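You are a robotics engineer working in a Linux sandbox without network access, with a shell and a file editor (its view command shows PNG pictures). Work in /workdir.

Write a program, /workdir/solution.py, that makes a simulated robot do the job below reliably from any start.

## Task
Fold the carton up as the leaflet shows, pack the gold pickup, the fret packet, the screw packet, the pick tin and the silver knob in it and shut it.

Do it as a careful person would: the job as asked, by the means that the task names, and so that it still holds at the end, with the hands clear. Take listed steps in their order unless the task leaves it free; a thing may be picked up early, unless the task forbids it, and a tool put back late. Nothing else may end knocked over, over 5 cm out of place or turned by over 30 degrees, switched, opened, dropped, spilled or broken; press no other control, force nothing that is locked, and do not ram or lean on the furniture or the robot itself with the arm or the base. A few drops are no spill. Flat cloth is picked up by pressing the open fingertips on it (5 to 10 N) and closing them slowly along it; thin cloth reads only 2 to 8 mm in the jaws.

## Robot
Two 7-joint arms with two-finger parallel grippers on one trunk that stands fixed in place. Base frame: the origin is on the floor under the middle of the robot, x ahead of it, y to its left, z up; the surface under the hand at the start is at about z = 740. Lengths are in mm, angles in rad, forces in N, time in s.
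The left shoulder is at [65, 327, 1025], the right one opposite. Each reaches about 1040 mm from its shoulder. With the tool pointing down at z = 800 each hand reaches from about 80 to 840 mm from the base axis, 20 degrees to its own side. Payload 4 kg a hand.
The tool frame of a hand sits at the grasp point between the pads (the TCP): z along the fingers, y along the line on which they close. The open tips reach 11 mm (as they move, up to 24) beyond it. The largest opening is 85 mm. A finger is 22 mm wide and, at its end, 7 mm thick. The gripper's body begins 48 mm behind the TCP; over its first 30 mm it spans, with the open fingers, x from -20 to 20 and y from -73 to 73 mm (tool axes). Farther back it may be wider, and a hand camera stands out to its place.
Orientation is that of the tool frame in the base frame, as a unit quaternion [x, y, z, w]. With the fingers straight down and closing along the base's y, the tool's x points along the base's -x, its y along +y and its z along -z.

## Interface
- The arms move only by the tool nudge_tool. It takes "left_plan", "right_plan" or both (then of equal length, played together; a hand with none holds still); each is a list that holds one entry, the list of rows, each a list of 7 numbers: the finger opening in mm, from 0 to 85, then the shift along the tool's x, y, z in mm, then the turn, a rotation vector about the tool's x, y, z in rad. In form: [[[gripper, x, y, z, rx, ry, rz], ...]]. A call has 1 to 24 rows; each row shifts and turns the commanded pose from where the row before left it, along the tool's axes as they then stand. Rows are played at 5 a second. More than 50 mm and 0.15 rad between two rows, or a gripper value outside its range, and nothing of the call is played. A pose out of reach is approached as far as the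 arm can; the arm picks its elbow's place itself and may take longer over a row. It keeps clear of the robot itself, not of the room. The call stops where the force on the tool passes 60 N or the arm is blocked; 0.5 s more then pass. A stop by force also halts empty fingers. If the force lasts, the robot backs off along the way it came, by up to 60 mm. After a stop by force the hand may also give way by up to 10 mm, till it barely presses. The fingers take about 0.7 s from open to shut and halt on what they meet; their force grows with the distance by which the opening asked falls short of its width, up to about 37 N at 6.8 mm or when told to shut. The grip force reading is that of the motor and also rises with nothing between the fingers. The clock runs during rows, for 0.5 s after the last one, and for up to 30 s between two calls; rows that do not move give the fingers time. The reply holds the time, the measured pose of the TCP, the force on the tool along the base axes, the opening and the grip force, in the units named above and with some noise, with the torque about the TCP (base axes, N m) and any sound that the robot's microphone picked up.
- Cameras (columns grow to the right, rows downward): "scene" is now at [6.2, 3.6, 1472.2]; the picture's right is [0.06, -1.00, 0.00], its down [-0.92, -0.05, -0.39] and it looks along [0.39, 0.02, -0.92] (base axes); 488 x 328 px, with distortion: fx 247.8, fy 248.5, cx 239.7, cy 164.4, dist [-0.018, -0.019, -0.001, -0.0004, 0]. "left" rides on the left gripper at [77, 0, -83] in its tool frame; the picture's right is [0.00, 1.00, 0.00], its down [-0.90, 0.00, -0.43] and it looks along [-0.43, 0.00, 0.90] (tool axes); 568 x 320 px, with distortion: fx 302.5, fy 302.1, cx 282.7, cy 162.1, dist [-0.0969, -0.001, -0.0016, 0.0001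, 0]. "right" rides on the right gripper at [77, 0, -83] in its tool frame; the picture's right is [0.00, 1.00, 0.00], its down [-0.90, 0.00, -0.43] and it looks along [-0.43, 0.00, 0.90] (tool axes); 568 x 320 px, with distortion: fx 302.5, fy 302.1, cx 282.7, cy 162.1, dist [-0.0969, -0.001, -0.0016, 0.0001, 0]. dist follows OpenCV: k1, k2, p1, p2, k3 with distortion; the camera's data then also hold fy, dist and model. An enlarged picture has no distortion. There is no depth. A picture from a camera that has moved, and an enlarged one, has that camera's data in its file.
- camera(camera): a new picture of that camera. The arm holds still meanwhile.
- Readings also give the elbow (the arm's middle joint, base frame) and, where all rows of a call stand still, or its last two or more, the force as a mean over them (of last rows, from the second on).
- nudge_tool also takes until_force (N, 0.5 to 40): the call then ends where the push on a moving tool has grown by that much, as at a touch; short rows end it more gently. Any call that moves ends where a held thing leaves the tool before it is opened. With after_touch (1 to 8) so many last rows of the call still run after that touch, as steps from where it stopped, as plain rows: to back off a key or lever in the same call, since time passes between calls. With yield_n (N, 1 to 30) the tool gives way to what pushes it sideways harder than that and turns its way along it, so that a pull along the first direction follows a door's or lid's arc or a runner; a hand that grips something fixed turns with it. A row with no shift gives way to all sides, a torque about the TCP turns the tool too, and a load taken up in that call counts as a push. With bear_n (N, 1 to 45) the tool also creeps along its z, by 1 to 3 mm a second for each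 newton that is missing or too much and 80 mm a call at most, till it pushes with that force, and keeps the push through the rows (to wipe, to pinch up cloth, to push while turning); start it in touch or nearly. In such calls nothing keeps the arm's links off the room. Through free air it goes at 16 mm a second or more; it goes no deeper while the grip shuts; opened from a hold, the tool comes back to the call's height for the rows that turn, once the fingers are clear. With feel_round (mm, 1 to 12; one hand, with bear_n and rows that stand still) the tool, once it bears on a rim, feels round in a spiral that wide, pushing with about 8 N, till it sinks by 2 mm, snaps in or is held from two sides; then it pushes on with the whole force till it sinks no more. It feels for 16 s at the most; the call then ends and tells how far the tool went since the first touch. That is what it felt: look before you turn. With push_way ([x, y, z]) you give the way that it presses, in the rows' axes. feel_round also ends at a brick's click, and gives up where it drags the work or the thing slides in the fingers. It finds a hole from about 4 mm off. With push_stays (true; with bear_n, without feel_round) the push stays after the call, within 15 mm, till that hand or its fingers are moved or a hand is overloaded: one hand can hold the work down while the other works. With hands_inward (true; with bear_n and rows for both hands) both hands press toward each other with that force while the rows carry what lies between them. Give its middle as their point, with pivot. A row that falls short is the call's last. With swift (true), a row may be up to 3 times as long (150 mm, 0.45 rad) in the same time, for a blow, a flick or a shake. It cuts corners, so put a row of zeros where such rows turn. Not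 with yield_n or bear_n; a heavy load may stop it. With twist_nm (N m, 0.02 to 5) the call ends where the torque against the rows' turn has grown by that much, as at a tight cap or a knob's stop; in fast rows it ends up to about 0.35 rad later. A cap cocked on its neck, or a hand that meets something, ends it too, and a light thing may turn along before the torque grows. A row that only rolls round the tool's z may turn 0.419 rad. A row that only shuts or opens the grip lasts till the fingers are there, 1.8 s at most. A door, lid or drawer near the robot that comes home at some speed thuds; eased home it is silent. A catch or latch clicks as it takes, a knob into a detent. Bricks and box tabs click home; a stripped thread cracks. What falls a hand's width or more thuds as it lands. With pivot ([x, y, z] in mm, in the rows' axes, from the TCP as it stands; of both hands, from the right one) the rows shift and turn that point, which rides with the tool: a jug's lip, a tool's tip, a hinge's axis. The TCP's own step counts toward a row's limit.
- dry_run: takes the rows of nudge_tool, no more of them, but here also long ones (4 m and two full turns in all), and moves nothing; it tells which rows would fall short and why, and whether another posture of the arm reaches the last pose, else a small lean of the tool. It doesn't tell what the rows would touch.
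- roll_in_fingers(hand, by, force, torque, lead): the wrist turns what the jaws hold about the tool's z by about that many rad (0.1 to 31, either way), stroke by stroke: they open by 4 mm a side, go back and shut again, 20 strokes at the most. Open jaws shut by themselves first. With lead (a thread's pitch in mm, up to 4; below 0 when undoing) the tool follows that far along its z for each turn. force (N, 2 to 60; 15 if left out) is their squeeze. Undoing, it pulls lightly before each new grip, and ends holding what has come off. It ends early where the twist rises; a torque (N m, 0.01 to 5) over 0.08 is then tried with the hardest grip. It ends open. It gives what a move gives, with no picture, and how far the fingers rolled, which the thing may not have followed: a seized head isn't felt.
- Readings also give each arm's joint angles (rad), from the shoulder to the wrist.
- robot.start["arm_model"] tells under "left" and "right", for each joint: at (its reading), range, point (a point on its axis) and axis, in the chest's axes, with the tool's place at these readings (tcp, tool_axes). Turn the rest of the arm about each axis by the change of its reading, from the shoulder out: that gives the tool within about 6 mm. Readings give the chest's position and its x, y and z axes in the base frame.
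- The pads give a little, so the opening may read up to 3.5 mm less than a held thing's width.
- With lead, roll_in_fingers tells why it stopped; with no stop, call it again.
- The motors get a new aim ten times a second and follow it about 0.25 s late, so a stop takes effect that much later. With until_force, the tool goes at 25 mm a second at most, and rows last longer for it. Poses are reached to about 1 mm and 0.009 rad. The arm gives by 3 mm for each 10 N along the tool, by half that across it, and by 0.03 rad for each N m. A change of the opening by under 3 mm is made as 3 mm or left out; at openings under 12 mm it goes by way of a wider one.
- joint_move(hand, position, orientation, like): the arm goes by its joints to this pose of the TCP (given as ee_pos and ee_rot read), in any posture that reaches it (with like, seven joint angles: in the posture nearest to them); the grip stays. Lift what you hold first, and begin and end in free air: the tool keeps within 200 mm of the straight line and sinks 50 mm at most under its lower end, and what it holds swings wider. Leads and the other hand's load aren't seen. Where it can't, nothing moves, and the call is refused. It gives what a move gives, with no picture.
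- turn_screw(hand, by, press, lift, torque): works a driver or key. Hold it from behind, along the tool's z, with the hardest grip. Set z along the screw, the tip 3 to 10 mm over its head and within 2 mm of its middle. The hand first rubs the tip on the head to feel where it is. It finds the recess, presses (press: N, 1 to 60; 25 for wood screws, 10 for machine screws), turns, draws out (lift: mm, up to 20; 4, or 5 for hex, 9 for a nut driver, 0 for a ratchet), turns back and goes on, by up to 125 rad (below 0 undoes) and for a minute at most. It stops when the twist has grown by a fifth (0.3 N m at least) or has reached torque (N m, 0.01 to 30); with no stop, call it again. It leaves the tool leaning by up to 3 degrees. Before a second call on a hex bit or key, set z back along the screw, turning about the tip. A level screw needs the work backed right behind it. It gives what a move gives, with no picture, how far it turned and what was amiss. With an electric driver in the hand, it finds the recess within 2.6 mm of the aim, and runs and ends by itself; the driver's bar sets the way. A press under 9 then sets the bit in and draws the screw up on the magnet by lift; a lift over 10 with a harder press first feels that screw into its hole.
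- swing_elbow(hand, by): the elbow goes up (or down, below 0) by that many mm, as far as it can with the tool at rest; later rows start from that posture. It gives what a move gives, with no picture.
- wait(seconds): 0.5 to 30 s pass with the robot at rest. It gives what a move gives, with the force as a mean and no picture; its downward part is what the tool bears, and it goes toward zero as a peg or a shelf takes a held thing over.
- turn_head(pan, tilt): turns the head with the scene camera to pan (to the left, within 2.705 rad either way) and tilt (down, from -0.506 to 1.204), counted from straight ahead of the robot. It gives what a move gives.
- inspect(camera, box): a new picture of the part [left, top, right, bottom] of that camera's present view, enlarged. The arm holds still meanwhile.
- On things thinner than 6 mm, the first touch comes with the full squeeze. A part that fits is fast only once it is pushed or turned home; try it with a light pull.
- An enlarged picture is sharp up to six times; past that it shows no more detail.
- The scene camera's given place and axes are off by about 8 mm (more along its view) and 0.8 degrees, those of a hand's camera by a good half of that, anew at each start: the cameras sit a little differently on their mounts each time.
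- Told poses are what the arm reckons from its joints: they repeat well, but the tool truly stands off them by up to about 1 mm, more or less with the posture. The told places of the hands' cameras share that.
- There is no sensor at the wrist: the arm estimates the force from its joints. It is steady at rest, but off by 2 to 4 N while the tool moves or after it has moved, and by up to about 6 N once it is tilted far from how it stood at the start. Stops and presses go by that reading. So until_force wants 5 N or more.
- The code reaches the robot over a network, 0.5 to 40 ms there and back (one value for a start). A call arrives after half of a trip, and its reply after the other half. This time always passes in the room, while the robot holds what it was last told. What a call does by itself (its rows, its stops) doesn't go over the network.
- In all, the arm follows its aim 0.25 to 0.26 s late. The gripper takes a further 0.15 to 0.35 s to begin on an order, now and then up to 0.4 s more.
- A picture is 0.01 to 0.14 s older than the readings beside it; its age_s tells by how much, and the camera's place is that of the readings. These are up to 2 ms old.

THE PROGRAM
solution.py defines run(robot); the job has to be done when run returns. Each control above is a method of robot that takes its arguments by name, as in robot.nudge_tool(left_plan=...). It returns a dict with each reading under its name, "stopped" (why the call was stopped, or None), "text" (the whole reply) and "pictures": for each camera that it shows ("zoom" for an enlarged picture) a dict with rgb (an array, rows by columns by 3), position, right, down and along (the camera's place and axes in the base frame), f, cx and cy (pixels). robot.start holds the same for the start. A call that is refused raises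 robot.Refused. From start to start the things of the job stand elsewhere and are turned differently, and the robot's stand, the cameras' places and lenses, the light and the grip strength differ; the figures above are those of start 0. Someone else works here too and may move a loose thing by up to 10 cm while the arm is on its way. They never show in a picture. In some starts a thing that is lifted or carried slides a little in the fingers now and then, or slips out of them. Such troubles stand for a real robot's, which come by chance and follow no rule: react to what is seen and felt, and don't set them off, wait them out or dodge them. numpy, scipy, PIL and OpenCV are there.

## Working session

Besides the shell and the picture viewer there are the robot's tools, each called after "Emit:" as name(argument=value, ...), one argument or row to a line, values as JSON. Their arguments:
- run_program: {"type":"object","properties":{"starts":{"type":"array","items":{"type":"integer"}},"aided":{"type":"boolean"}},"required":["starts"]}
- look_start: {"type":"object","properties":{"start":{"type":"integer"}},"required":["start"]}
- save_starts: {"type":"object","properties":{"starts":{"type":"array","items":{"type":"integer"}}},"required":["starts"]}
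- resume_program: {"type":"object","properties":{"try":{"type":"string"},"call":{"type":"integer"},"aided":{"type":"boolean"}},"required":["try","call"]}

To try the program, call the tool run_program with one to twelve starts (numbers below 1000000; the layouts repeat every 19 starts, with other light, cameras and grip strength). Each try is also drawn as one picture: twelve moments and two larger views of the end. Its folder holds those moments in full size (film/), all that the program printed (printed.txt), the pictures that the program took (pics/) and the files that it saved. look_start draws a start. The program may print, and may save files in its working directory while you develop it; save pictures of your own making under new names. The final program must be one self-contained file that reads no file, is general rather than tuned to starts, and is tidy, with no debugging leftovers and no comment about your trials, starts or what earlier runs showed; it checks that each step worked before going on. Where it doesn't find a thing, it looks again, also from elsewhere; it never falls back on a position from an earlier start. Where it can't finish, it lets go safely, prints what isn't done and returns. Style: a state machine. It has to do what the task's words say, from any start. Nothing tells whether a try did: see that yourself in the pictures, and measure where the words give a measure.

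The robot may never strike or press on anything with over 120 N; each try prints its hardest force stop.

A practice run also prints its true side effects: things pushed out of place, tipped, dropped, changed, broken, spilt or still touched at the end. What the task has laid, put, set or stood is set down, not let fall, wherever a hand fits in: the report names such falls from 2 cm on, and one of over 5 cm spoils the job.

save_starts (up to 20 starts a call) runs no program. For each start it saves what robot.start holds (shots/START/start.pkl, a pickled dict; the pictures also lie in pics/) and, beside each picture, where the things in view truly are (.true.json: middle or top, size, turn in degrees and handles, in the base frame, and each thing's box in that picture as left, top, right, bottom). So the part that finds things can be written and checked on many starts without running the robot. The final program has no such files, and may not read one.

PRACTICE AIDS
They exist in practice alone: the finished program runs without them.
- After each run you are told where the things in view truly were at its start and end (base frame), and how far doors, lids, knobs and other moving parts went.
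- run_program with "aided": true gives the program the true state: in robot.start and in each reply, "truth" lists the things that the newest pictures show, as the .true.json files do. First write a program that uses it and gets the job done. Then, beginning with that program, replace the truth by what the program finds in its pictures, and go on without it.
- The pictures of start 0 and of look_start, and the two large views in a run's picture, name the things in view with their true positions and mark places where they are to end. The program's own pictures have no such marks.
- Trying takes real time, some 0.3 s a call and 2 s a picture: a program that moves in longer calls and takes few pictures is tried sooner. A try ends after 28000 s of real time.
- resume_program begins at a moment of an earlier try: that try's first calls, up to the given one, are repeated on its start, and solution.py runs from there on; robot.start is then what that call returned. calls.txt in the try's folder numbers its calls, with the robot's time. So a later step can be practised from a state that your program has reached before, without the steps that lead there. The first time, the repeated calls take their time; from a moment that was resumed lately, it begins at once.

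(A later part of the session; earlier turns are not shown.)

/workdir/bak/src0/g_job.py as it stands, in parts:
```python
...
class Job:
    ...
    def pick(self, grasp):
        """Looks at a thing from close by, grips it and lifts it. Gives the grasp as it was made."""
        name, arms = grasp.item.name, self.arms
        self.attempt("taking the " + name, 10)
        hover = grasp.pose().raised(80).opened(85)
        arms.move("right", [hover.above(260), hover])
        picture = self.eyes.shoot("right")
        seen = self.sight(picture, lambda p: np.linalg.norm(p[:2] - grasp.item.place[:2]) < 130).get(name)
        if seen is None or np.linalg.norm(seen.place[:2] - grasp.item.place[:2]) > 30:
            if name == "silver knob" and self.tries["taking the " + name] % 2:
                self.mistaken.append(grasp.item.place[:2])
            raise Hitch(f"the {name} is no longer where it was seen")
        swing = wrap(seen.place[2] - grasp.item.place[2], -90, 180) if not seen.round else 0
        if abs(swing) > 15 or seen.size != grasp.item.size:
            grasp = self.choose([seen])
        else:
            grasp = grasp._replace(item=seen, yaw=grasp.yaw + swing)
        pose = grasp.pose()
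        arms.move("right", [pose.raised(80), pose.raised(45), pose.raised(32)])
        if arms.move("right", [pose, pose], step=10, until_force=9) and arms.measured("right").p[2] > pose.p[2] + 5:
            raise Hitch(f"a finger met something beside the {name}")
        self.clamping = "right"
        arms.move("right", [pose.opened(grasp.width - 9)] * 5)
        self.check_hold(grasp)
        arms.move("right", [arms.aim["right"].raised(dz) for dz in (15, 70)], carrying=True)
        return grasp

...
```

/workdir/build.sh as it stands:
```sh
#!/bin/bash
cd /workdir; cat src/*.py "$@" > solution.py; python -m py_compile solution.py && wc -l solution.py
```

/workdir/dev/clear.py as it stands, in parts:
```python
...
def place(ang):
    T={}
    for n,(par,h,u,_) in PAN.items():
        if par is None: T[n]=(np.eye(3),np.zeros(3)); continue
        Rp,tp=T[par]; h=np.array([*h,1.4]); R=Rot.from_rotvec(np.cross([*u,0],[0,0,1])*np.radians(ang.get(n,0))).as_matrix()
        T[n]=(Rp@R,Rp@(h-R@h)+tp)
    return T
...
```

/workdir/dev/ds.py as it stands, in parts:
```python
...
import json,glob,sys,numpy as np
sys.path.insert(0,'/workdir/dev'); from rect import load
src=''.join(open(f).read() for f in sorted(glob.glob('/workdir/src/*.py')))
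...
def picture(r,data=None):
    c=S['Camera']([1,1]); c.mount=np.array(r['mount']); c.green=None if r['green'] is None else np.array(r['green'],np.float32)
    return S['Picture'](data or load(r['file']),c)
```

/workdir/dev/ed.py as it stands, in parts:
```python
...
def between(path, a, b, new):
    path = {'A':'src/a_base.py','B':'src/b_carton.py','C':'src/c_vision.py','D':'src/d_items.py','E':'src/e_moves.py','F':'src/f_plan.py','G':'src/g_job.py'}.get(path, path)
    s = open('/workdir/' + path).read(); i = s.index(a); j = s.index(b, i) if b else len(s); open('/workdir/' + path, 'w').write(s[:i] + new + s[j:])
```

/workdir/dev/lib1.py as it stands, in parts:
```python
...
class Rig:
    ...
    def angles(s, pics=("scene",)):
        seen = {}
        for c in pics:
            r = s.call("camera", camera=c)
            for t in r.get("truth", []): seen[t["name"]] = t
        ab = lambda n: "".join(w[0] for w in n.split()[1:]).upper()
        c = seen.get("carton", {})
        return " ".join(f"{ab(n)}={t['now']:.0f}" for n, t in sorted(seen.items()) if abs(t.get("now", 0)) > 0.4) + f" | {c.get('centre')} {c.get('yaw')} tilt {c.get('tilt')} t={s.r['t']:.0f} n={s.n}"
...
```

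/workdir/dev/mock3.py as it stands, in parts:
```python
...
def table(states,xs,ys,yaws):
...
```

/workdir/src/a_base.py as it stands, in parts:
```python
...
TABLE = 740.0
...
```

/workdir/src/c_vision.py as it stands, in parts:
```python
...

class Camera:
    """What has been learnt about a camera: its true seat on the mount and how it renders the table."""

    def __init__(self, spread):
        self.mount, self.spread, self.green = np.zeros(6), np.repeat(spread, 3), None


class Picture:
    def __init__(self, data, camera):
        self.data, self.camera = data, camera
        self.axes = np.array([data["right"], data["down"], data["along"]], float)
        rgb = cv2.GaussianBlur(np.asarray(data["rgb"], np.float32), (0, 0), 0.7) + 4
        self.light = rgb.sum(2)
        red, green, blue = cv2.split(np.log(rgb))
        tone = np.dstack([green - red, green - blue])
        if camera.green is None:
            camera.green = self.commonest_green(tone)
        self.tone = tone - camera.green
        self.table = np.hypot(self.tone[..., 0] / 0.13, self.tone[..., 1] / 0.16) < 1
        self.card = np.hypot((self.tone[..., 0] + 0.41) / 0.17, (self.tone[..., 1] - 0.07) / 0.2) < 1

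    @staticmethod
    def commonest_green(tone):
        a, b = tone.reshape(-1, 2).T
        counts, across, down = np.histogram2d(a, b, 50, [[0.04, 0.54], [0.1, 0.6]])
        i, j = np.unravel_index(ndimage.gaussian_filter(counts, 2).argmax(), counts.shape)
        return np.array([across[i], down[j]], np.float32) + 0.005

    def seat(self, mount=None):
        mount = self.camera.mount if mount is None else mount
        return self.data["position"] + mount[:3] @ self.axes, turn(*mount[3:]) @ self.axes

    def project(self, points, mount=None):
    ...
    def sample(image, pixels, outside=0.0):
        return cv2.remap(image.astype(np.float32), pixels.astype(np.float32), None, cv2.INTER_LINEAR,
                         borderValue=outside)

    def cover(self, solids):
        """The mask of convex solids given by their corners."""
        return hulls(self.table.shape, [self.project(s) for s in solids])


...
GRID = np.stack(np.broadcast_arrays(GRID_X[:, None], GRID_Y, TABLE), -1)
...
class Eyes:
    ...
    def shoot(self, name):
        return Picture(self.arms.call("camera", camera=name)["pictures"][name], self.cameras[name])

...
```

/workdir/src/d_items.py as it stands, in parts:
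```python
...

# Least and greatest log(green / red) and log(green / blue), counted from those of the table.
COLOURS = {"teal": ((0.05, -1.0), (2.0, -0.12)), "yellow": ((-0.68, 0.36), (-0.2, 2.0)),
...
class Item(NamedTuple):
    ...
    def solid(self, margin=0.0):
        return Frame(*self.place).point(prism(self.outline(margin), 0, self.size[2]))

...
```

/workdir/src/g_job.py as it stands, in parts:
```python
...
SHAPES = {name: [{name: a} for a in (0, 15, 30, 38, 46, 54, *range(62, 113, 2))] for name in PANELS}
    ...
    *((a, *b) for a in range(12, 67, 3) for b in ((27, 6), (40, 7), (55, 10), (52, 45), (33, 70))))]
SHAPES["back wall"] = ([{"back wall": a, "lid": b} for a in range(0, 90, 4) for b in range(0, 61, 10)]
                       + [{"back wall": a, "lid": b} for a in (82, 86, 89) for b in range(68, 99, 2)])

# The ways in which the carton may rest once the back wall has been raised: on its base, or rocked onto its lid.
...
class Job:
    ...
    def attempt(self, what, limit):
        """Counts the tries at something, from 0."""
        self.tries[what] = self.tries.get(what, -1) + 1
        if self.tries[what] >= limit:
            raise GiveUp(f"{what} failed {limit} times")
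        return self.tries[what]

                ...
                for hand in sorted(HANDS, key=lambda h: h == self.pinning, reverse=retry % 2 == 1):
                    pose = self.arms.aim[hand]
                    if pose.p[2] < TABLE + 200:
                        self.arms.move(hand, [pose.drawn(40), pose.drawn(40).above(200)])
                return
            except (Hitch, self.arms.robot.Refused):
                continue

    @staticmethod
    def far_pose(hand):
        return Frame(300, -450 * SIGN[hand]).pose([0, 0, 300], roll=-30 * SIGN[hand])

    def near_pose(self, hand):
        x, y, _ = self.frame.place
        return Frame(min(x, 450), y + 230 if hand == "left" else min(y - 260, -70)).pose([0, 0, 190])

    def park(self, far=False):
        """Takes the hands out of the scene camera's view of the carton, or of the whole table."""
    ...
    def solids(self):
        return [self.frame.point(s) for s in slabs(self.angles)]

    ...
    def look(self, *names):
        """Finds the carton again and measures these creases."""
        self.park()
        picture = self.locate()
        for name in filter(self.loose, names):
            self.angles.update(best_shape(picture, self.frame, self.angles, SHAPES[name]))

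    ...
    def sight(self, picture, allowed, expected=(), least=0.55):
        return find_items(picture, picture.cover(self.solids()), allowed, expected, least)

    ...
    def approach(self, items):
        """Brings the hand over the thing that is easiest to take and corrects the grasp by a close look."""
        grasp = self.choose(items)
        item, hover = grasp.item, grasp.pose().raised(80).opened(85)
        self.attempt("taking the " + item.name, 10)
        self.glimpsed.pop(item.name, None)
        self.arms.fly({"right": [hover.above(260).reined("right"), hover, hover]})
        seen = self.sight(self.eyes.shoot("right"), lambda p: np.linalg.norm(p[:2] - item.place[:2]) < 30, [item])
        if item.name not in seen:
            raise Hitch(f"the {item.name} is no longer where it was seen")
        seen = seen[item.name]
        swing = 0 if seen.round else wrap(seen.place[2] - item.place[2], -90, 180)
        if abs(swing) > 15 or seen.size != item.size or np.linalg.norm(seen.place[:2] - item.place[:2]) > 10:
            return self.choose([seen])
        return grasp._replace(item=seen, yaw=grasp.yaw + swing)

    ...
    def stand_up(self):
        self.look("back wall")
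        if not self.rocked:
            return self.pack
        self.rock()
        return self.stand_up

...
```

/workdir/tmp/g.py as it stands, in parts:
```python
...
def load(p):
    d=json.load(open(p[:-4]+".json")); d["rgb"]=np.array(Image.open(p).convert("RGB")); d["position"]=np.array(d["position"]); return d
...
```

```bash
cd /workdir; cat > tmp/e.py <<'EOF'
import sys; sys.path.insert(0,'/workdir/dev'); from ed import *
between('C', "    @staticmethod\n    def commonest_green", "    def seat(self", '''    def table_tone(self, tone):
        """The tone that is commonest in the middle of the table and that has the card's tone beside it."""
        a, b = self.sample(tone, self.project(GRID[30:170, 50:270]), (9, 9)).reshape(-1, 2).T
        counts, across, down = np.histogram2d(a, b, 150, [[-0.7, 0.8], [-0.4, 1.1]])
        card = ndimage.shift(ndimage.gaussian_filter(counts, 4.5), -100 * CARD_TONE, order=0)
        i, j = np.unravel_index((ndimage.gaussian_filter(counts, 2) * np.sqrt(card)).argmax(), counts.shape)
        return np.array([across[i], down[j]], np.float32) + 0.005

''')
sub('C', "camera.green = self.commonest_green(tone)", "camera.green = self.table_tone(tone)")
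sub('C', """        self.table = np.hypot(self.tone[..., 0] / 0.13, self.tone[..., 1] / 0.16) < 1
        self.card = np.hypot((self.tone[..., 0] + 0.41) / 0.17, (self.tone[..., 1] - 0.07) / 0.2) < 1
""", """        self.table = np.linalg.norm(self.tone / [0.13, 0.16], axis=2) < 1
        self.card = np.linalg.norm((self.tone - CARD_TONE) / [0.17, 0.2], axis=2) < 1
""")
sub('C', "class Camera:\n", "# A tone is log(green / red) and log(green / blue), counted from those of the table.\nCARD_TONE = np.array([-0.41, 0.07])\n\n\nclass Camera:\n")
sub('D', "# Least and greatest log(green / red) and log(green / blue), counted from those of the table.", "# The least and the greatest tone of each colour.")
sub('G', """SHAPES["back wall"] = ([{"back wall": a, "lid": b} for a in range(0, 90, 4) for b in range(0, 61, 10)]
                       + [{"back wall": a, "lid": b} for a in (82, 86, 89) for b in range(68, 99, 2)])
""", """SHAPES["back wall"] = [{"back wall": a, "lid": 0} for a in range(0, 70, 2)]
SHAPES["lid"] = ([{"back wall": a, "lid": b} for a in range(0, 90, 4) for b in range(0, 61, 10)]
                 + [{"back wall": a, "lid": b} for a in (82, 86, 89) for b in range(68, 99, 2)])
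""")
sub('G', """        self.look("back wall")
        back, lid = self.angles["back wall"], self.angles["lid"]""", """        self.look("lid")
        back, lid = self.angles["back wall"], self.angles["lid"]""")
sub('G', """        self.attempt("taking the " + item.name, 10)
""", """        retry = self.attempt("taking the " + item.name, 10)
""")
sub('G', """        seen = self.sight(self.eyes.shoot("right"), lambda p: np.linalg.norm(p[:2] - item.place[:2]) < 30, [item])
        if item.name not in seen:
""", """        picture = self.eyes.shoot("right")
        seen = self.sight(picture, lambda p: np.linalg.norm(p[:2] - item.place[:2]) < 30, [item])
        if item.name not in seen:
            walls = picture.cover([solid for solid in self.solids() if solid[:, 2].max() > TABLE + 30])
            if retry % 2 and (walls & picture.cover([item.solid()])).any():
                return grasp  # The carton hides it from here, but it has just been seen again from farther off.
""")
EOF
python tmp/e.py; ./build.sh dev/aid.py; cat > tmp/g2.py <<'EOF'
exec(open('/workdir/tmp/g.py').read().split("def new")[0])
np.set_printoptions(precision=3,suppress=True)
for p in ("076_start239/pics/007_scene.png","076_start243/pics/008_scene.png","076_start243/pics/012_right.png"):
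    c=Camera([1,1]); pic=Picture(load("/workdir/runs/"+p),c); print(c.green, pic.table.mean(), pic.card.mean())
EOF
python tmp/g2.py; grep -n "== raise_back_wall\|== pack" runs/076_start231/log.txt runs/076_start236/log.txt | head -20
```

```text
1984 solution.py
[-0.005  0.385] 0.15282012195121952 0.15681852259096363
[0.215 0.235] 0.1991953218712515 0.2555727708916433
[0.245 0.225] 0.32745928697183097 0.43177266725352115
runs/076_start231/log.txt:121:== raise_back_wall call 128 t=276
runs/076_start231/log.txt:127:== raise_back_wall call 146 t=348
runs/076_start231/log.txt:135:== raise_back_wall call 162 t=416
runs/076_start231/log.txt:143:== raise_back_wall call 178 t=483
runs/076_start231/log.txt:151:== raise_back_wall call 194 t=552
runs/076_start231/log.txt:159:== raise_back_wall call 210 t=619
runs/076_start231/log.txt:167:== raise_back_wall call 226 t=686
runs/076_start236/log.txt:128:== raise_back_wall call 156 t=361
runs/076_start236/log.txt:134:== raise_back_wall call 174 t=434
runs/076_start236/log.txt:177:== pack call 222 t=600
runs/076_start236/log.txt:185:== pack call 239 t=631
runs/076_start236/log.txt:193:== pack call 256 t=660
runs/076_start236/log.txt:201:== pack call 273 t=686
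runs/076_start236/log.txt:209:== pack call 290 t=717
runs/076_start236/log.txt:217:== pack call 301 t=735
runs/076_start236/log.txt:224:== pack call 310 t=748
runs/076_start236/log.txt:230:== pack call 319 t=763
runs/076_start236/log.txt:236:== pack call 328 t=777
runs/076_start236/log.txt:242:== pack call 337 t=791
runs/076_start236/log.txt:249:== pack call 346 t=804
```

Emit:
run_program(
  starts=[231,236,239,238,240,241,242,244,245,246,230,237],
  aided=true,
)

```text
start 231: the program ran to its end; ended at 731 s after 325 calls; force stops 0; side effects: none; picture: runs/082_start231/film.png
truly, at the start (base frame, mm): carton middle [487.0, 126.0, 741.0], turned -64.0 degrees; gold pickup middle [289.0, -108.0, 751.0], turned -29.0 degrees; carton inside top [489.0, 127.0, 743.0], turned -64.0 degrees; fret packet middle [292.0, -292.0, 749.0], turned 114.0 degrees; screw packet middle [385.0, -202.0, 750.0], turned -36.0 degrees; pick tin middle [497.0, -210.0, 748.0], turned 114.0 degrees; silver knob middle [556.0, -63.0, 750.0], turned -17.0 degrees; carton back wall middle [571.0, 167.0, 741.0], turned to -0.0 degrees (shut 90.0, open 0.0); carton left side middle [433.0, 239.0, 741.0], turned to 0.0 degrees (shut 90.0, open 0.0); carton left back ear middle [516.0, 279.0, 741.0], turned to 0.0 degrees (shut 90.0, open 0.0); carton front wall middle [404.0, 86.0, 741.0], turned to -0.0 degrees (shut 90.0, open 0.0); carton lid middle [650.0, 205.0, 741.0], turned to 0.0 degrees (shut 90.0, open 0.0); carton right side middle [542.0, 14.0, 741.0], turned to 0.0 degrees (shut 90.0, open 0.0); carton right back ear middle [625.0, 54.0, 741.0], turned to 0.0 degrees (shut 90.0, open 0.0); thumbwheel post middle [440.0, -444.0, 760.0], turned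 -90.0 degrees; carton wall top middle [380.0, 74.0, 741.0], turned to -0.0 degrees (shut 90.0, open 0.0)
truly, at the end (base frame, mm): carton middle [410.0, 160.0, 741.0], turned -88.0 degrees; carton inside top [412.0, 160.0, 743.0], turned -88.0 degrees; screw packet middle [387.0, 103.0, 753.0], turned 2.0 degrees; pick tin middle [439.0, 105.0, 751.0], turned 127.0 degrees; silver knob middle [374.0, 210.0, 753.0], turned -9.0 degrees; carton left lid wing middle [410.0, 254.0, 772.0], turned to 99.2 degrees (shut 90.0, open 0.0); carton left side middle [406.0, 262.0, 765.0], turned to 89.0 degrees (shut 90.0, open 0.0); carton right lid wing middle [417.0, 64.0, 772.0], turned to 94.8 degrees (shut 90.0, open 0.0); carton right side middle [414.0, 58.0, 765.0], turned to 89.0 degrees (shut 90.0, open 0.0); carton left back ear middle [473.0, 238.0, 765.0], turned to 89.4 degrees (shut 90.0, open 0.0); carton right front ear middle [347.0, 85.0, 766.0], turned to 89.6 degrees (shut 90.0, open 0.0); carton right back ear middle [478.0, 87.0, 765.0], turned to 90.3 degrees (shut 90.0, open 0.0); carton lid middle [417.0, 160.0, 790.0], turned to 91.5 degrees (shut 90.0, open 0.0); carton wall top middle [344.0, 157.0, 789.0], turned to 82.1 degrees (shut 90.0, open 0.0); carton lid flap middle [352.0, 158.0, 771.0], turned to 88.0 degrees (shut 90.0, open 0.0); carton back wall middle [480.0, 162.0, 765.0], turned to 87.5 degrees (shut 90.0, open 0.0)
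truly, parts that move: carton back wall turns from 90 (shut) to 0 (open) degrees: -0 at the start, -0.1 to 90.7 on the way, 87.5 at the end; carton left side turns from 90 (shut) to 0 (open) degrees: 0 at the start, 0 to 146.5 on the way, 89 at the end; carton left back ear turns from 90 (shut) to 0 (open) degrees: 0 at the start, -27.9 to 160.6 on the way, 89.4 at the end; carton front wall turns from 90 (shut) to 0 (open) degrees: -0 at the start, -0.1 to 94.9 on the way, 89.4 at the end; carton lid turns from 90 (shut) to 0 (open) degrees: 0 at the start, -5.2 to 91.5 on the way, 91.5 at the end; carton right side turns from 90 (shut) to 0 (open) degrees: 0 at the start, 0 to 142.9 on the way, 89 at the end; carton right back ear turns from 90 (shut) to 0 (open) degrees: 0 at the start, -19.1 to 162.1 on the way, 90.3 at the end; carton wall top turns from 90 (shut) to 0 (open) degrees: -0 at the start, -0 to 84.3 on the way, 82.1 at the end
pack: stopped in row 4 (right hand): the held thing left the tool
1198s LBE=89 LW=99 LS=89 L=92 RBE=90 RFE=90 RW=95 RS=89 WT=82 {'calibrating the cameras': 1, 'rocking the carton': 1, 'taking the fret packet': 1}

start 236: the program ran to its end; ended at 807 s after 338 calls; force stops 0; side effects: none; picture: runs/082_start236/film.png
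truly, at the start (base frame, mm): carton middle [388.0, 161.0, 741.0], turned -72.0 degrees; gold pickup middle [560.0, -15.0, 751.0], turned 111.0 degrees; carton inside top [389.0, 162.0, 743.0], turned -72.0 degrees; fret packet middle [417.0, -107.0, 749.0], turned -110.0 degrees; screw packet middle [324.0, -188.0, 750.0], turned -170.0 degrees; pick tin middle [382.0, -21.0, 748.0], turned 178.0 degrees; silver knob middle [588.0, -81.0, 750.0], turned 151.0 degrees; thumbwheel post middle [440.0, -344.0, 760.0], turned -90.0 degrees; box leaflet middle [779.0, -126.0, 873.0], turned -107.0 degrees; amber volume knob middle [370.0, -325.0, 748.0], turned -90.0 degrees; thumbwheel post middle [440.0, -388.0, 760.0], turned -90.0 degrees; carton right side middle [426.0, 42.0, 741.0], turned to 0.0 degrees (shut 90.0, open 0.0); carton back wall middle [476.0, 190.0, 741.0], turned to -0.0 degrees (shut 90.0, open 0.0); carton right back ear middle [514.0, 71.0, 741.0], turned to 0.0 degrees (shut 90.0, open 0.0); saddle bridge middle [510.0, -410.0, 746.0], turned 0.0 degrees; gold tailpiece middle [562.0, -410.0, 747.0], turned 0.0 degrees
truly, at the end (base frame, mm): carton middle [400.0, 187.0, 741.0], turned -87.0 degrees; gold pickup middle [409.0, 244.0, 754.0], turned -86.0 degrees; carton inside top [402.0, 187.0, 743.0], turned -87.0 degrees; fret packet middle [409.0, 189.0, 752.0], turned 3.0 degrees; screw packet middle [380.0, 128.0, 753.0], turned 4.0 degrees; pick tin middle [431.0, 133.0, 751.0], turned -164.0 degrees; silver knob middle [362.0, 236.0, 753.0], turned 169.0 degrees; carton left lid wing middle [399.0, 282.0, 771.0], turned to 97.3 degrees (shut 90.0, open 0.0); carton left side middle [394.0, 289.0, 765.0], turned to 89.1 degrees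 (shut 90.0, open 0.0); carton left back ear middle [462.0, 266.0, 765.0], turned to 89.6 degrees (shut 90.0, open 0.0); carton right lid wing middle [410.0, 92.0, 771.0], turned to 93.5 degrees (shut 90.0, open 0.0); carton right side middle [406.0, 86.0, 765.0], turned to 89.1 degrees (shut 90.0, open 0.0); carton right front ear middle [339.0, 111.0, 765.0], turned to 89.6 degrees (shut 90.0, open 0.0); carton right back ear middle [470.0, 116.0, 765.0], turned to 89.9 degrees (shut 90.0, open 0.0); carton lid middle [407.0, 188.0, 789.0], turned to 92.3 degrees (shut 90.0, open 0.0); carton wall top middle [334.0, 184.0, 789.0], turned to 84.7 degrees (shut 90.0, open 0.0)
truly, parts that move: carton right side turns from 90 (shut) to 0 (open) degrees: 0 at the start, 0 to 142.5 on the way, 89.1 at the end; carton back wall turns from 90 (shut) to 0 (open) degrees: -0 at the start, -0.1 to 90.7 on the way, 87.6 at the end; carton right back ear turns from 90 (shut) to 0 (open) degrees: 0 at the start, -18.1 to 163.3 on the way, 89.9 at the end; carton front wall turns from 90 (shut) to 0 (open) degrees: -0 at the start, -0.1 to 94.7 on the way, 89.4 at the end; carton wall top turns from 90 (shut) to 0 (open) degrees: -0 at the start, -0 to 86.9 on the way, 84.7 at the end; carton inner wall turns from 90 (shut) to 0 (open) degrees: -0 at the start, -0 to 120.9 on the way, 94.4 at the end; carton right front ear turns from 90 (shut) to 0 (open) degrees: -0 at the start, -18.1 to 151.9 on the way, 89.6 at the end; carton left side turns from 90 (shut) to 0 (open) degrees: 0 at the start, 0 to 146.7 on the way, 89.1 at the end
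1268s LBE=90 LW=97 LS=89 L=92 RBE=90 RFE=90 RW=94 RS=89 WT=85 {'calibrating the cameras': 1, 'raising the front wall': 1, 'rocking the carton': 1}

start 239: the program ran to its end; ended at 771 s after 330 calls; force stops 0; side effects: none; picture: runs/082_start239/film.png
truly, at the start (base frame, mm): carton middle [431.0, 157.0, 741.0], turned -57.0 degrees; gold pickup middle [485.0, -200.0, 751.0], turned 147.0 degrees; carton inside top [433.0, 158.0, 743.0], turned -57.0 degrees; fret packet middle [347.0, -183.0, 749.0], turned -162.0 degrees; screw packet middle [368.0, -115.0, 750.0], turned -85.0 degrees; pick tin middle [469.0, -96.0, 748.0], turned 103.0 degrees; silver knob middle [494.0, -30.0, 750.0], turned -160.0 degrees; box leaflet middle [758.0, -93.0, 873.0], turned -83.0 degrees; thumbwheel post middle [440.0, -394.0, 760.0], turned -90.0 degrees; carton right front ear middle [419.0, 1.0, 741.0], turned to -0.0 degrees (shut 90.0, open 0.0); amber volume knob middle [370.0, -375.0, 748.0], turned -90.0 degrees; carton front wall middle [353.0, 107.0, 741.0], turned to -0.0 degrees (shut 90.0, open 0.0); carton back wall middle [509.0, 207.0, 741.0], turned to -0.0 degrees (shut 90.0, open 0.0); thumbwheel post middle [440.0, -438.0, 760.0], turned -90.0 degrees; carton right side middle [499.0, 52.0, 741.0], turned to 0.0 degrees (shut 90.0, open 0.0); carton wall top middle [331.0, 92.0, 741.0], turned to -0.0 degrees (shut 90.0, open 0.0)
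truly, at the end (base frame, mm): carton middle [384.0, 208.0, 741.0], turned -88.0 degrees; gold pickup middle [400.0, 266.0, 754.0], turned -87.0 degrees; carton inside top [385.0, 208.0, 743.0], turned -88.0 degrees; fret packet middle [394.0, 210.0, 752.0], turned 3.0 degrees; screw packet middle [361.0, 151.0, 753.0], turned 2.0 degrees; pick tin middle [414.0, 153.0, 751.0], turned 120.0 degrees; silver knob middle [348.0, 258.0, 753.0], turned -142.0 degrees; carton left lid wing middle [384.0, 303.0, 772.0], turned to 97.2 degrees (shut 90.0, open 0.0); carton left side middle [380.0, 310.0, 765.0], turned to 89.1 degrees (shut 90.0, open 0.0); carton left back ear middle [447.0, 286.0, 765.0], turned to 89.4 degrees (shut 90.0, open 0.0); carton left front ear middle [315.0, 278.0, 765.0], turned to 89.6 degrees (shut 90.0, open 0.0); carton right lid wing middle [391.0, 112.0, 772.0], turned to 94.1 degrees (shut 90.0, open 0.0); carton right side middle [387.0, 106.0, 765.0], turned to 89.1 degrees (shut 90.0, open 0.0); carton lid middle [391.0, 208.0, 789.0], turned to 91.8 degrees (shut 90.0, open 0.0); carton right front ear middle [320.0, 133.0, 766.0], turned to 89.6 degrees (shut 90.0, open 0.0); carton right back ear middle [452.0, 135.0, 765.0], turned to 89.8 degrees (shut 90.0, open 0.0)
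truly, parts that move: carton right front ear turns from 90 (shut) to 0 (open) degrees: -0 at the start, -16.8 to 151.9 on the way, 89.6 at the end; carton front wall turns from 90 (shut) to 0 (open) degrees: -0 at the start, -0.1 to 94.8 on the way, 89.4 at the end; carton back wall turns from 90 (shut) to 0 (open) degrees: -0 at the start, -0.1 to 90.7 on the way, 87.6 at the end; carton right side turns from 90 (shut) to 0 (open) degrees: 0 at the start, 0 to 142 on the way, 89.1 at the end; carton wall top turns from 90 (shut) to 0 (open) degrees: -0 at the start, -0 to 88.6 on the way, 82.6 at the end; carton inner wall turns from 90 (shut) to 0 (open) degrees: 0 at the start, 0 to 120 on the way, 96.5 at the end; carton left front ear turns from 90 (shut) to 0 (open) degrees: -0 at the start, -27.9 to 151.1 on the way, 89.6 at the end; carton left side turns from 90 (shut) to 0 (open) degrees: 0 at the start, 0 to 146.6 on the way, 89.1 at the end
1202s LBE=89 LFE=90 LW=97 LS=89 L=92 RBE=90 RFE=90 RW=94 RS=89 {'calibrating the cameras': 1, 'rocking the carton': 1}

start 238: the program ran to its end; ended at 839 s after 368 calls; force stops 0; side effects: none; picture: runs/082_start238/film.png
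truly, at the start (base frame, mm): carton middle [468.0, 109.0, 741.0], turned -75.0 degrees; gold pickup middle [630.0, -161.0, 751.0], turned -102.0 degrees; carton inside top [470.0, 109.0, 743.0], turned -75.0 degrees; fret packet middle [752.0, -92.0, 749.0], turned 15.0 degrees; screw packet middle [800.0, -213.0, 750.0], turned -80.0 degrees; pick tin middle [825.0, 114.0, 748.0], turned -79.0 degrees; silver knob middle [781.0, 58.0, 750.0], turned 146.0 degrees; carton front wall middle [379.0, 85.0, 741.0], turned to -0.0 degrees (shut 90.0, open 0.0); carton left side middle [437.0, 230.0, 741.0], turned to 0.0 degrees (shut 90.0, open 0.0); carton wall top middle [353.0, 78.0, 741.0], turned to -0.0 degrees (shut 90.0, open 0.0); carton left front ear middle [345.0, 206.0, 741.0], turned to -0.0 degrees (shut 90.0, open 0.0); carton back wall middle [558.0, 132.0, 741.0], turned to -0.0 degrees (shut 90.0, open 0.0); carton inner wall middle [327.0, 72.0, 741.0], turned to -0.0 degrees (shut 90.0, open 0.0); carton left back ear middle [526.0, 253.0, 741.0], turned to 0.0 degrees (shut 90.0, open 0.0); carton right front ear middle [408.0, -36.0, 741.0], turned to -0.0 degrees (shut 90.0, open 0.0); carton right side middle [500.0, -12.0, 741.0], turned to 0.0 degrees (shut 90.0, open 0.0)
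truly, at the end (base frame, mm): carton middle [405.0, 179.0, 741.0], turned -88.0 degrees; gold pickup middle [419.0, 239.0, 754.0], turned -88.0 degrees; carton inside top [407.0, 179.0, 743.0], turned -88.0 degrees; screw packet middle [385.0, 124.0, 753.0], turned 2.0 degrees; pick tin middle [435.0, 126.0, 751.0], turned -62.0 degrees; silver knob middle [370.0, 231.0, 753.0], turned 164.0 degrees; carton left lid wing middle [406.0, 274.0, 771.0], turned to 97.6 degrees (shut 90.0, open 0.0); carton left side middle [402.0, 281.0, 765.0], turned to 89.1 degrees (shut 90.0, open 0.0); carton right side middle [409.0, 77.0, 765.0], turned to 89.1 degrees (shut 90.0, open 0.0); carton right lid wing middle [412.0, 85.0, 771.0], turned to 97.5 degrees (shut 90.0, open 0.0); carton left back ear middle [467.0, 257.0, 765.0], turned to 94.1 degrees (shut 90.0, open 0.0); carton left front ear middle [337.0, 250.0, 765.0], turned to 89.6 degrees (shut 90.0, open 0.0); care case middle [407.0, 583.0, 756.0], turned -45.0 degrees; carton right front ear middle [342.0, 105.0, 765.0], turned to 89.6 degrees (shut 90.0, open 0.0); carton right back ear middle [472.0, 106.0, 765.0], turned to 93.0 degrees (shut 90.0, open 0.0); carton lid middle [412.0, 180.0, 789.0], turned to 91.6 degrees (shut 90.0, open 0.0)
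truly, parts that move: carton front wall turns from 90 (shut) to 0 (open) degrees: -0 at the start, -0.1 to 94.9 on the way, 89.4 at the end; carton left side turns from 90 (shut) to 0 (open) degrees: 0 at the start, 0 to 146 on the way, 89.1 at the end; carton wall top turns from 90 (shut) to 0 (open) degrees: -0 at the start, -0 to 88.9 on the way, 86.7 at the end; carton left front ear turns from 90 (shut) to 0 (open) degrees: -0 at the start, -27.7 to 150.9 on the way, 89.6 at the end; carton back wall turns from 90 (shut) to 0 (open) degrees: -0 at the start, -0.1 to 90.7 on the way, 88.6 at the end; carton inner wall turns from 90 (shut) to 0 (open) degrees: -0 at the start, -0 to 121.3 on the way, 92.4 at the end; carton left back ear turns from 90 (shut) to 0 (open) degrees: 0 at the start, -27.7 to 163.7 on the way, 94.1 at the end; carton right front ear turns from 90 (shut) to 0 (open) degrees: -0 at the start, -24.8 to 151.6 on the way, 89.6 at the end
1357s LBE=94 LFE=90 LW=98 LS=89 RBE=93 RFE=90 RW=98 RS=89 {'calibrating the cameras': 1, 'rocking the carton': 1, 'taking the fret packet': 1, 'taking the silver knob': 1, 'taking the screw packet': 1, 'taking the pick tin': 1}

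start 240: the program ran to its end; ended at 751 s after 322 calls; force stops 0; side effects: none; picture: runs/082_start240/film.png
truly, at the start (base frame, mm): carton middle [421.0, -4.0, 741.0], turned -108.0 degrees; gold pickup middle [458.0, -215.0, 751.0], turned 95.0 degrees; carton inside top [423.0, -4.0, 743.0], turned -108.0 degrees; fret packet middle [477.0, -323.0, 749.0], turned 134.0 degrees; screw packet middle [338.0, -339.0, 750.0], turned 138.0 degrees; pick tin middle [566.0, -275.0, 748.0], turned 76.0 degrees; silver knob middle [522.0, -189.0, 750.0], turned 17.0 degrees; carton front wall middle [333.0, 25.0, 741.0], turned to -0.0 degrees (shut 90.0, open 0.0); carton wall top middle [308.0, 33.0, 741.0], turned to -0.0 degrees (shut 90.0, open 0.0); carton inner wall middle [283.0, 42.0, 741.0], turned to -0.0 degrees (shut 90.0, open 0.0); carton left front ear middle [370.0, 145.0, 741.0], turned to -0.0 degrees (shut 90.0, open 0.0); carton left side middle [460.0, 115.0, 741.0], turned to 0.0 degrees (shut 90.0, open 0.0); carton right front ear middle [292.0, -93.0, 741.0], turned to -0.0 degrees (shut 90.0, open 0.0); carton right side middle [383.0, -123.0, 741.0], turned to 0.0 degrees (shut 90.0, open 0.0); carton back wall middle [510.0, -33.0, 741.0], turned to -0.0 degrees (shut 90.0, open 0.0); carton left back ear middle [548.0, 86.0, 741.0], turned to 0.0 degrees (shut 90.0, open 0.0)
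truly, at the end (base frame, mm): carton middle [397.0, 171.0, 741.0], turned -90.0 degrees; gold pickup middle [412.0, 229.0, 754.0], turned 90.0 degrees; carton inside top [399.0, 171.0, 743.0], turned -90.0 degrees; fret packet middle [407.0, 175.0, 752.0], turned 180.0 degrees; screw packet middle [373.0, 116.0, 753.0], turned 180.0 degrees; pick tin middle [425.0, 116.0, 751.0], turned 91.0 degrees; silver knob middle [363.0, 223.0, 753.0], turned 31.0 degrees; carton left lid wing middle [401.0, 266.0, 772.0], turned to 97.0 degrees (shut 90.0, open 0.0); carton left side middle [397.0, 273.0, 765.0], turned to 89.7 degrees (shut 90.0, open 0.0); carton right lid wing middle [401.0, 76.0, 772.0], turned to 94.1 degrees (shut 90.0, open 0.0); carton right side middle [397.0, 69.0, 765.0], turned to 89.1 degrees (shut 90.0, open 0.0); carton left back ear middle [462.0, 246.0, 765.0], turned to 93.2 degrees (shut 90.0, open 0.0); carton left front ear middle [331.0, 244.0, 765.0], turned to 89.6 degrees (shut 90.0, open 0.0); carton right back ear middle [461.0, 96.0, 765.0], turned to 92.8 degrees (shut 90.0, open 0.0); carton right front ear middle [331.0, 99.0, 765.0], turned to 89.6 degrees (shut 90.0, open 0.0); carton lid middle [404.0, 171.0, 789.0], turned to 91.7 degrees (shut 90.0, open 0.0)
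truly, parts that move: carton front wall turns from 90 (shut) to 0 (open) degrees: -0 at the start, -0.1 to 95.5 on the way, 89.4 at the end; carton wall top turns from 90 (shut) to 0 (open) degrees: -0 at the start, -0 to 97.1 on the way, 87.9 at the end; carton inner wall turns from 90 (shut) to 0 (open) degrees: -0 at the start, -0 to 108.3 on the way, 91.3 at the end; carton left front ear turns from 90 (shut) to 0 (open) degrees: -0 at the start, -23.8 to 150.9 on the way, 89.6 at the end; carton left side turns from 90 (shut) to 0 (open) degrees: 0 at the start, 0 to 144.6 on the way, 89.7 at the end; carton right front ear turns from 90 (shut) to 0 (open) degrees: -0 at the start, -24.3 to 151.5 on the way, 89.6 at the end; carton right side turns from 90 (shut) to 0 (open) degrees: 0 at the start, 0 to 144.8 on the way, 89.1 at the end; carton back wall turns from 90 (shut) to 0 (open) degrees: -0 at the start, -0.1 to 90.7 on the way, 87.8 at the end
1180s LBE=93 LFE=90 LW=97 LS=90 L=92 RBE=93 RFE=90 RW=94 RS=89 {'calibrating the cameras': 1, 'rocking the carton': 1}

start 241: the program ran to its end; ended at 840 s after 377 calls; force stops 0; side effects: none; picture: runs/082_start241/film.png
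truly, at the start (base frame, mm): carton middle [514.0, 103.0, 741.0], turned -39.0 degrees; gold pickup middle [610.0, -132.0, 751.0], turned 9.0 degrees; carton inside top [515.0, 104.0, 743.0], turned -39.0 degrees; fret packet middle [696.0, -16.0, 749.0], turned -71.0 degrees; screw packet middle [847.0, -117.0, 750.0], turned -176.0 degrees; pick tin middle [799.0, 61.0, 748.0], turned 49.0 degrees; silver knob middle [810.0, -52.0, 750.0], turned 28.0 degrees; carton back wall middle [572.0, 175.0, 741.0], turned to -0.0 degrees (shut 90.0, open 0.0); carton left back ear middle [474.0, 253.0, 741.0], turned to 0.0 degrees (shut 90.0, open 0.0); carton left side middle [416.0, 181.0, 741.0], turned to 0.0 degrees (shut 90.0, open 0.0); carton lid middle [627.0, 244.0, 741.0], turned to -0.0 degrees (shut 90.0, open 0.0); carton right front ear middle [553.0, -49.0, 741.0], turned to -0.0 degrees (shut 90.0, open 0.0); carton left lid wing middle [539.0, 318.0, 741.0], turned to 0.0 degrees (shut 90.0, open 0.0); carton front wall middle [456.0, 30.0, 741.0], turned to -0.0 degrees (shut 90.0, open 0.0); carton left front ear middle [357.0, 107.0, 741.0], turned to -0.0 degrees (shut 90.0, open 0.0); carton right back ear middle [669.0, 97.0, 741.0], turned to 0.0 degrees (shut 90.0, open 0.0)
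truly, at the end (base frame, mm): carton middle [402.0, 178.0, 741.0], turned -90.0 degrees; gold pickup middle [420.0, 234.0, 754.0], turned 90.0 degrees; carton inside top [404.0, 178.0, 743.0], turned -90.0 degrees; fret packet middle [415.0, 181.0, 752.0], turned 0.0 degrees; screw packet middle [378.0, 122.0, 753.0], turned 180.0 degrees; pick tin middle [431.0, 122.0, 751.0], turned 63.0 degrees; carton left lid wing middle [406.0, 272.0, 771.0], turned to 97.7 degrees (shut 90.0, open 0.0); carton left side middle [402.0, 279.0, 765.0], turned to 89.3 degrees (shut 90.0, open 0.0); carton right side middle [402.0, 76.0, 765.0], turned to 89.1 degrees (shut 90.0, open 0.0); carton right lid wing middle [406.0, 83.0, 771.0], turned to 97.0 degrees (shut 90.0, open 0.0); carton left back ear middle [468.0, 253.0, 765.0], turned to 91.1 degrees (shut 90.0, open 0.0); care case middle [407.0, 583.0, 756.0], turned -45.0 degrees; carton right back ear middle [467.0, 102.0, 765.0], turned to 91.0 degrees (shut 90.0, open 0.0); carton right front ear middle [336.0, 105.0, 765.0], turned to 89.6 degrees (shut 90.0, open 0.0); carton lid middle [409.0, 178.0, 789.0], turned to 92.4 degrees (shut 90.0, open 0.0); carton wall top middle [336.0, 178.0, 789.0], turned to 87.3 degrees (shut 90.0, open 0.0)
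truly, parts that move: carton back wall turns from 90 (shut) to 0 (open) degrees: -0 at the start, -0.1 to 90.7 on the way, 87.5 at the end; carton left back ear turns from 90 (shut) to 0 (open) degrees: 0 at the start, -26.4 to 162.6 on the way, 91.1 at the end; carton left side turns from 90 (shut) to 0 (open) degrees: 0 at the start, 0 to 145.6 on the way, 89.3 at the end; carton lid turns from 90 (shut) to 0 (open) degrees: -0 at the start, -2.2 to 92.4 on the way, 92.4 at the end; carton right front ear turns from 90 (shut) to 0 (open) degrees: -0 at the start, -22.7 to 150.9 on the way, 89.6 at the end; carton left lid wing turns from 90 (shut) to 0 (open) degrees: 0 at the start, 0 to 163.2 on the way, 97.7 at the end; carton front wall turns from 90 (shut) to 0 (open) degrees: -0 at the start, -0.1 to 95 on the way, 89.4 at the end; carton left front ear turns from 90 (shut) to 0 (open) degrees: -0 at the start, -26.4 to 144.1 on the way, 89.6 at the end
1293s LBE=91 LW=98 LS=89 L=92 RBE=91 RFE=90 RW=97 RS=89 {'calibrating the cameras': 1, 'rocking the carton': 1, 'taking the fret packet': 1, 'taking the silver knob': 1, 'taking the screw packet': 1, 'taking the pick tin': 1}

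start 242: the program ran to its end; ended at 745 s after 313 calls; force stops 0; side effects: none; picture: runs/082_start242/film.png
truly, at the start (base frame, mm): carton middle [511.0, 166.0, 741.0], turned -82.0 degrees; gold pickup middle [638.0, -194.0, 751.0], turned -97.0 degrees; carton inside top [512.0, 167.0, 743.0], turned -82.0 degrees; fret packet middle [576.0, -67.0, 749.0], turned 77.0 degrees; screw packet middle [324.0, -63.0, 750.0], turned -50.0 degrees; pick tin middle [418.0, -87.0, 748.0], turned 30.0 degrees; silver knob middle [441.0, -157.0, 750.0], turned 164.0 degrees; carton right side middle [529.0, 43.0, 741.0], turned to 0.0 degrees (shut 90.0, open 0.0); carton back wall middle [602.0, 180.0, 741.0], turned to -0.0 degrees (shut 90.0, open 0.0); carton front wall middle [419.0, 153.0, 741.0], turned to -0.0 degrees (shut 90.0, open 0.0); carton right back ear middle [620.0, 56.0, 741.0], turned to 0.0 degrees (shut 90.0, open 0.0); carton wall top middle [392.0, 149.0, 741.0], turned to -0.0 degrees (shut 90.0, open 0.0); carton right front ear middle [435.0, 29.0, 741.0], turned to -0.0 degrees (shut 90.0, open 0.0); thumbwheel post middle [490.0, -394.0, 760.0], turned -90.0 degrees; amber volume knob middle [420.0, -375.0, 748.0], turned -90.0 degrees; carton inner wall middle [366.0, 145.0, 741.0], turned to 0.0 degrees (shut 90.0, open 0.0)
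truly, at the end (base frame, mm): carton middle [396.0, 166.0, 741.0], turned -87.0 degrees; gold pickup middle [409.0, 224.0, 754.0], turned -87.0 degrees; carton inside top [398.0, 166.0, 743.0], turned -87.0 degrees; fret packet middle [405.0, 169.0, 752.0], turned -177.0 degrees; screw packet middle [374.0, 108.0, 753.0], turned 3.0 degrees; pick tin middle [427.0, 111.0, 751.0], turned 48.0 degrees; silver knob middle [359.0, 215.0, 753.0], turned -178.0 degrees; carton left lid wing middle [396.0, 261.0, 772.0], turned to 97.9 degrees (shut 90.0, open 0.0); carton left side middle [392.0, 268.0, 765.0], turned to 89.9 degrees (shut 90.0, open 0.0); carton right lid wing middle [405.0, 70.0, 771.0], turned to 92.4 degrees (shut 90.0, open 0.0); carton left back ear middle [457.0, 244.0, 765.0], turned to 93.1 degrees (shut 90.0, open 0.0); carton right side middle [401.0, 65.0, 765.0], turned to 89.1 degrees (shut 90.0, open 0.0); carton left front ear middle [327.0, 235.0, 765.0], turned to 89.6 degrees (shut 90.0, open 0.0); carton right front ear middle [334.0, 91.0, 765.0], turned to 89.6 degrees (shut 90.0, open 0.0); carton right back ear middle [464.0, 94.0, 765.0], turned to 92.5 degrees (shut 90.0, open 0.0); carton lid middle [403.0, 167.0, 789.0], turned to 91.8 degrees (shut 90.0, open 0.0)
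truly, parts that move: carton right side turns from 90 (shut) to 0 (open) degrees: 0 at the start, 0 to 141.9 on the way, 89.1 at the end; carton back wall turns from 90 (shut) to 0 (open) degrees: -0 at the start, -0.1 to 90.7 on the way, 90.6 at the end; carton front wall turns from 90 (shut) to 0 (open) degrees: -0 at the start, -0.1 to 90.5 on the way, 89.4 at the end; carton right back ear turns from 90 (shut) to 0 (open) degrees: 0 at the start, -16.2 to 162.8 on the way, 92.5 at the end; carton wall top turns from 90 (shut) to 0 (open) degrees: -0 at the start, -0 to 97.3 on the way, 88.1 at the end; carton right front ear turns from 90 (shut) to 0 (open) degrees: -0 at the start, -16.3 to 150.8 on the way, 89.6 at the end; carton inner wall turns from 90 (shut) to 0 (open) degrees: 0 at the start, 0 to 109.3 on the way, 91 at the end; carton left front ear turns from 90 (shut) to 0 (open) degrees: -0 at the start, -27.1 to 148.4 on the way, 89.6 at the end
1175s LBE=93 LFE=90 LW=98 LS=90 L=92 RBE=92 RFE=90 RW=92 RS=89 {'calibrating the cameras': 1, 'rocking the carton': 1}

start 244: the program ran to its end; ended at 881 s after 382 calls; force stops 0; side effects: none; picture: runs/082_start244/film.png
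truly, at the start (base frame, mm): carton middle [528.0, 75.0, 741.0], turned -178.0 degrees; gold pickup middle [260.0, 4.0, 751.0], turned -32.0 degrees; carton inside top [528.0, 73.0, 743.0], turned -178.0 degrees; fret packet middle [293.0, -329.0, 749.0], turned 144.0 degrees; screw packet middle [322.0, -158.0, 750.0], turned 55.0 degrees; pick tin middle [484.0, -284.0, 748.0], turned 23.0 degrees; silver knob middle [409.0, -280.0, 750.0], turned -110.0 degrees; thumbwheel post middle [440.0, -444.0, 760.0], turned -90.0 degrees; thumbwheel post middle [440.0, -488.0, 760.0], turned -90.0 degrees; amber volume knob middle [370.0, -425.0, 748.0], turned -90.0 degrees; saddle bridge middle [510.0, -510.0, 746.0], turned 0.0 degrees; knurled gold stud middle [440.0, -532.0, 756.0], turned -90.0 degrees; gold tailpiece middle [562.0, -510.0, 747.0], turned 0.0 degrees; black tone knob middle [370.0, -481.0, 748.0], turned -90.0 degrees; carton lid flap middle [535.0, -188.0, 741.0], turned to 0.0 degrees (shut 90.0, open 0.0); knurled gold stud middle [440.0, -576.0, 756.0], turned -90.0 degrees
truly, at the end (base frame, mm): carton middle [399.0, 174.0, 741.0], turned -92.0 degrees; carton inside top [401.0, 174.0, 743.0], turned -92.0 degrees; pick tin middle [424.0, 116.0, 751.0], turned 34.0 degrees; carton left lid wing middle [407.0, 268.0, 771.0], turned to 97.6 degrees (shut 90.0, open 0.0); carton left side middle [403.0, 275.0, 765.0], turned to 89.8 degrees (shut 90.0, open 0.0); carton right lid wing middle [399.0, 78.0, 771.0], turned to 94.5 degrees (shut 90.0, open 0.0); carton right side middle [395.0, 72.0, 765.0], turned to 89.1 degrees (shut 90.0, open 0.0); carton left front ear middle [336.0, 249.0, 765.0], turned to 89.6 degrees (shut 90.0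, open 0.0); carton left back ear middle [468.0, 246.0, 765.0], turned to 89.4 degrees (shut 90.0, open 0.0); carton right back ear middle [462.0, 96.0, 765.0], turned to 89.4 degrees (shut 90.0, open 0.0); carton right front ear middle [330.0, 104.0, 765.0], turned to 89.6 degrees (shut 90.0, open 0.0); carton lid middle [406.0, 173.0, 789.0], turned to 92.3 degrees (shut 90.0, open 0.0); carton wall top middle [333.0, 176.0, 789.0], turned to 87.8 degrees (shut 90.0, open 0.0); carton lid flap middle [341.0, 176.0, 770.0], turned to 87.3 degrees (shut 90.0, open 0.0); carton inner wall middle [337.0, 176.0, 766.0], turned to 91.3 degrees (shut 90.0, open 0.0); carton front wall middle [330.0, 176.0, 765.0], turned to 89.4 degrees (shut 90.0, open 0.0)
truly, parts that move: carton lid flap turns from 90 (shut) to 0 (open) degrees: 0 at the start, 0 to 106 on the way, 87.3 at the end; carton front wall turns from 90 (shut) to 0 (open) degrees: -0 at the start, -0.1 to 90.5 on the way, 89.4 at the end; carton wall top turns from 90 (shut) to 0 (open) degrees: -0 at the start, -0 to 96.9 on the way, 87.8 at the end; carton inner wall turns from 90 (shut) to 0 (open) degrees: 0 at the start, 0 to 108.9 on the way, 91.3 at the end; carton left front ear turns from 90 (shut) to 0 (open) degrees: -0 at the start, -27.9 to 152.1 on the way, 89.6 at the end; carton right front ear turns from 90 (shut) to 0 (open) degrees: -0 at the start, -20.9 to 152.4 on the way, 89.6 at the end; carton left side turns from 90 (shut) to 0 (open) degrees: 0 at the start, 0 to 146.6 on the way, 89.8 at the end; carton right side turns from 90 (shut) to 0 (open) degrees: 0 at the start, 0 to 143.6 on the way, 89.1 at the end
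1373s LBE=89 LFE=90 LW=98 LS=90 L=92 RBE=89 RFE=90 RW=94 RS=89 WT=88 {'calibrating the cameras': 1, 'rocking the carton': 1, 'taking the fret packet': 1}

start 245: the program ran to its end; ended at 836 s after 373 calls; force stops 0; side effects: none; picture: runs/082_start245/film.png
truly, at the start (base frame, mm): carton middle [479.0, 164.0, 741.0], turned -27.0 degrees; gold pickup middle [715.0, -9.0, 751.0], turned -31.0 degrees; carton inside top [480.0, 165.0, 743.0], turned -27.0 degrees; fret packet middle [775.0, -112.0, 749.0], turned -98.0 degrees; screw packet middle [648.0, -63.0, 750.0], turned -15.0 degrees; pick tin middle [708.0, -182.0, 748.0], turned -91.0 degrees; silver knob middle [681.0, 82.0, 750.0], turned -171.0 degrees; carton back wall middle [522.0, 246.0, 741.0], turned to -0.0 degrees (shut 90.0, open 0.0); carton left back ear middle [410.0, 303.0, 741.0], turned to 0.0 degrees (shut 90.0, open 0.0); carton left lid wing middle [461.0, 379.0, 741.0], turned to 0.0 degrees (shut 90.0, open 0.0); carton lid middle [562.0, 324.0, 741.0], turned to -0.0 degrees (shut 90.0, open 0.0); carton left side middle [368.0, 221.0, 741.0], turned to 0.0 degrees (shut 90.0, open 0.0); carton inner wall middle [412.0, 34.0, 741.0], turned to -0.0 degrees (shut 90.0, open 0.0); carton lid flap middle [600.0, 397.0, 741.0], turned to 0.0 degrees (shut 90.0, open 0.0); carton right front ear middle [547.0, 22.0, 741.0], turned to -0.0 degrees (shut 90.0, open 0.0); carton right back ear middle [632.0, 188.0, 741.0], turned to 0.0 degrees (shut 90.0, open 0.0)
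truly, at the end (base frame, mm): carton middle [415.0, 212.0, 741.0], turned -91.0 degrees; gold pickup middle [435.0, 269.0, 754.0], turned 88.0 degrees; carton inside top [417.0, 212.0, 743.0], turned -91.0 degrees; fret packet middle [424.0, 214.0, 752.0], turned -1.0 degrees; screw packet middle [388.0, 156.0, 753.0], turned -1.0 degrees; pick tin middle [442.0, 155.0, 751.0], turned -51.0 degrees; silver knob middle [383.0, 264.0, 753.0], turned -158.0 degrees; carton left lid wing middle [421.0, 307.0, 771.0], turned to 95.6 degrees (shut 90.0, open 0.0); carton left side middle [417.0, 313.0, 765.0], turned to 89.9 degrees (shut 90.0, open 0.0); carton left back ear middle [481.0, 285.0, 765.0], turned to 93.9 degrees (shut 90.0, open 0.0); carton left front ear middle [351.0, 286.0, 765.0], turned to 89.6 degrees (shut 90.0, open 0.0); carton right side middle [412.0, 110.0, 765.0], turned to 89.1 degrees (shut 90.0, open 0.0); carton right lid wing middle [416.0, 116.0, 771.0], turned to 95.0 degrees (shut 90.0, open 0.0); carton lid middle [421.0, 212.0, 788.0], turned to 92.1 degrees (shut 90.0, open 0.0); care case middle [407.0, 654.0, 756.0], turned -45.0 degrees; carton right back ear middle [477.0, 135.0, 765.0], turned to 94.1 degrees (shut 90.0, open 0.0)
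truly, parts that move: carton back wall turns from 90 (shut) to 0 (open) degrees: -0 at the start, -0.1 to 90.7 on the way, 88 at the end; carton left back ear turns from 90 (shut) to 0 (open) degrees: 0 at the start, -26.4 to 161.2 on the way, 93.9 at the end; carton left lid wing turns from 90 (shut) to 0 (open) degrees: 0 at the start, 0 to 162.9 on the way, 95.6 at the end; carton lid turns from 90 (shut) to 0 (open) degrees: -0 at the start, -1.5 to 92.1 on the way, 92.1 at the end; carton left side turns from 90 (shut) to 0 (open) degrees: 0 at the start, 0 to 145.6 on the way, 89.9 at the end; carton inner wall turns from 90 (shut) to 0 (open) degrees: -0 at the start, -0 to 108.8 on the way, 90.3 at the end; carton lid flap turns from 90 (shut) to 0 (open) degrees: 0 at the start, 0 to 109.7 on the way, 87.6 at the end; carton right front ear turns from 90 (shut) to 0 (open) degrees: -0 at the start, -23.3 to 151.4 on the way, 89.6 at the end
pack: the pick tin isn't in the jaws
1331s LBE=94 LFE=90 LW=96 LS=90 L=92 RBE=94 RW=95 RS=89 {'calibrating the cameras': 1, 'taking the silver knob': 1, 'rocking the carton': 1, 'taking the pick tin': 1, 'taking the gold pickup': 1, 'taking the fret packet': 1}

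start 246: the program ran to its end; ended at 854 s after 375 calls; force stops 0; side effects: none; picture: runs/082_start246/film.png
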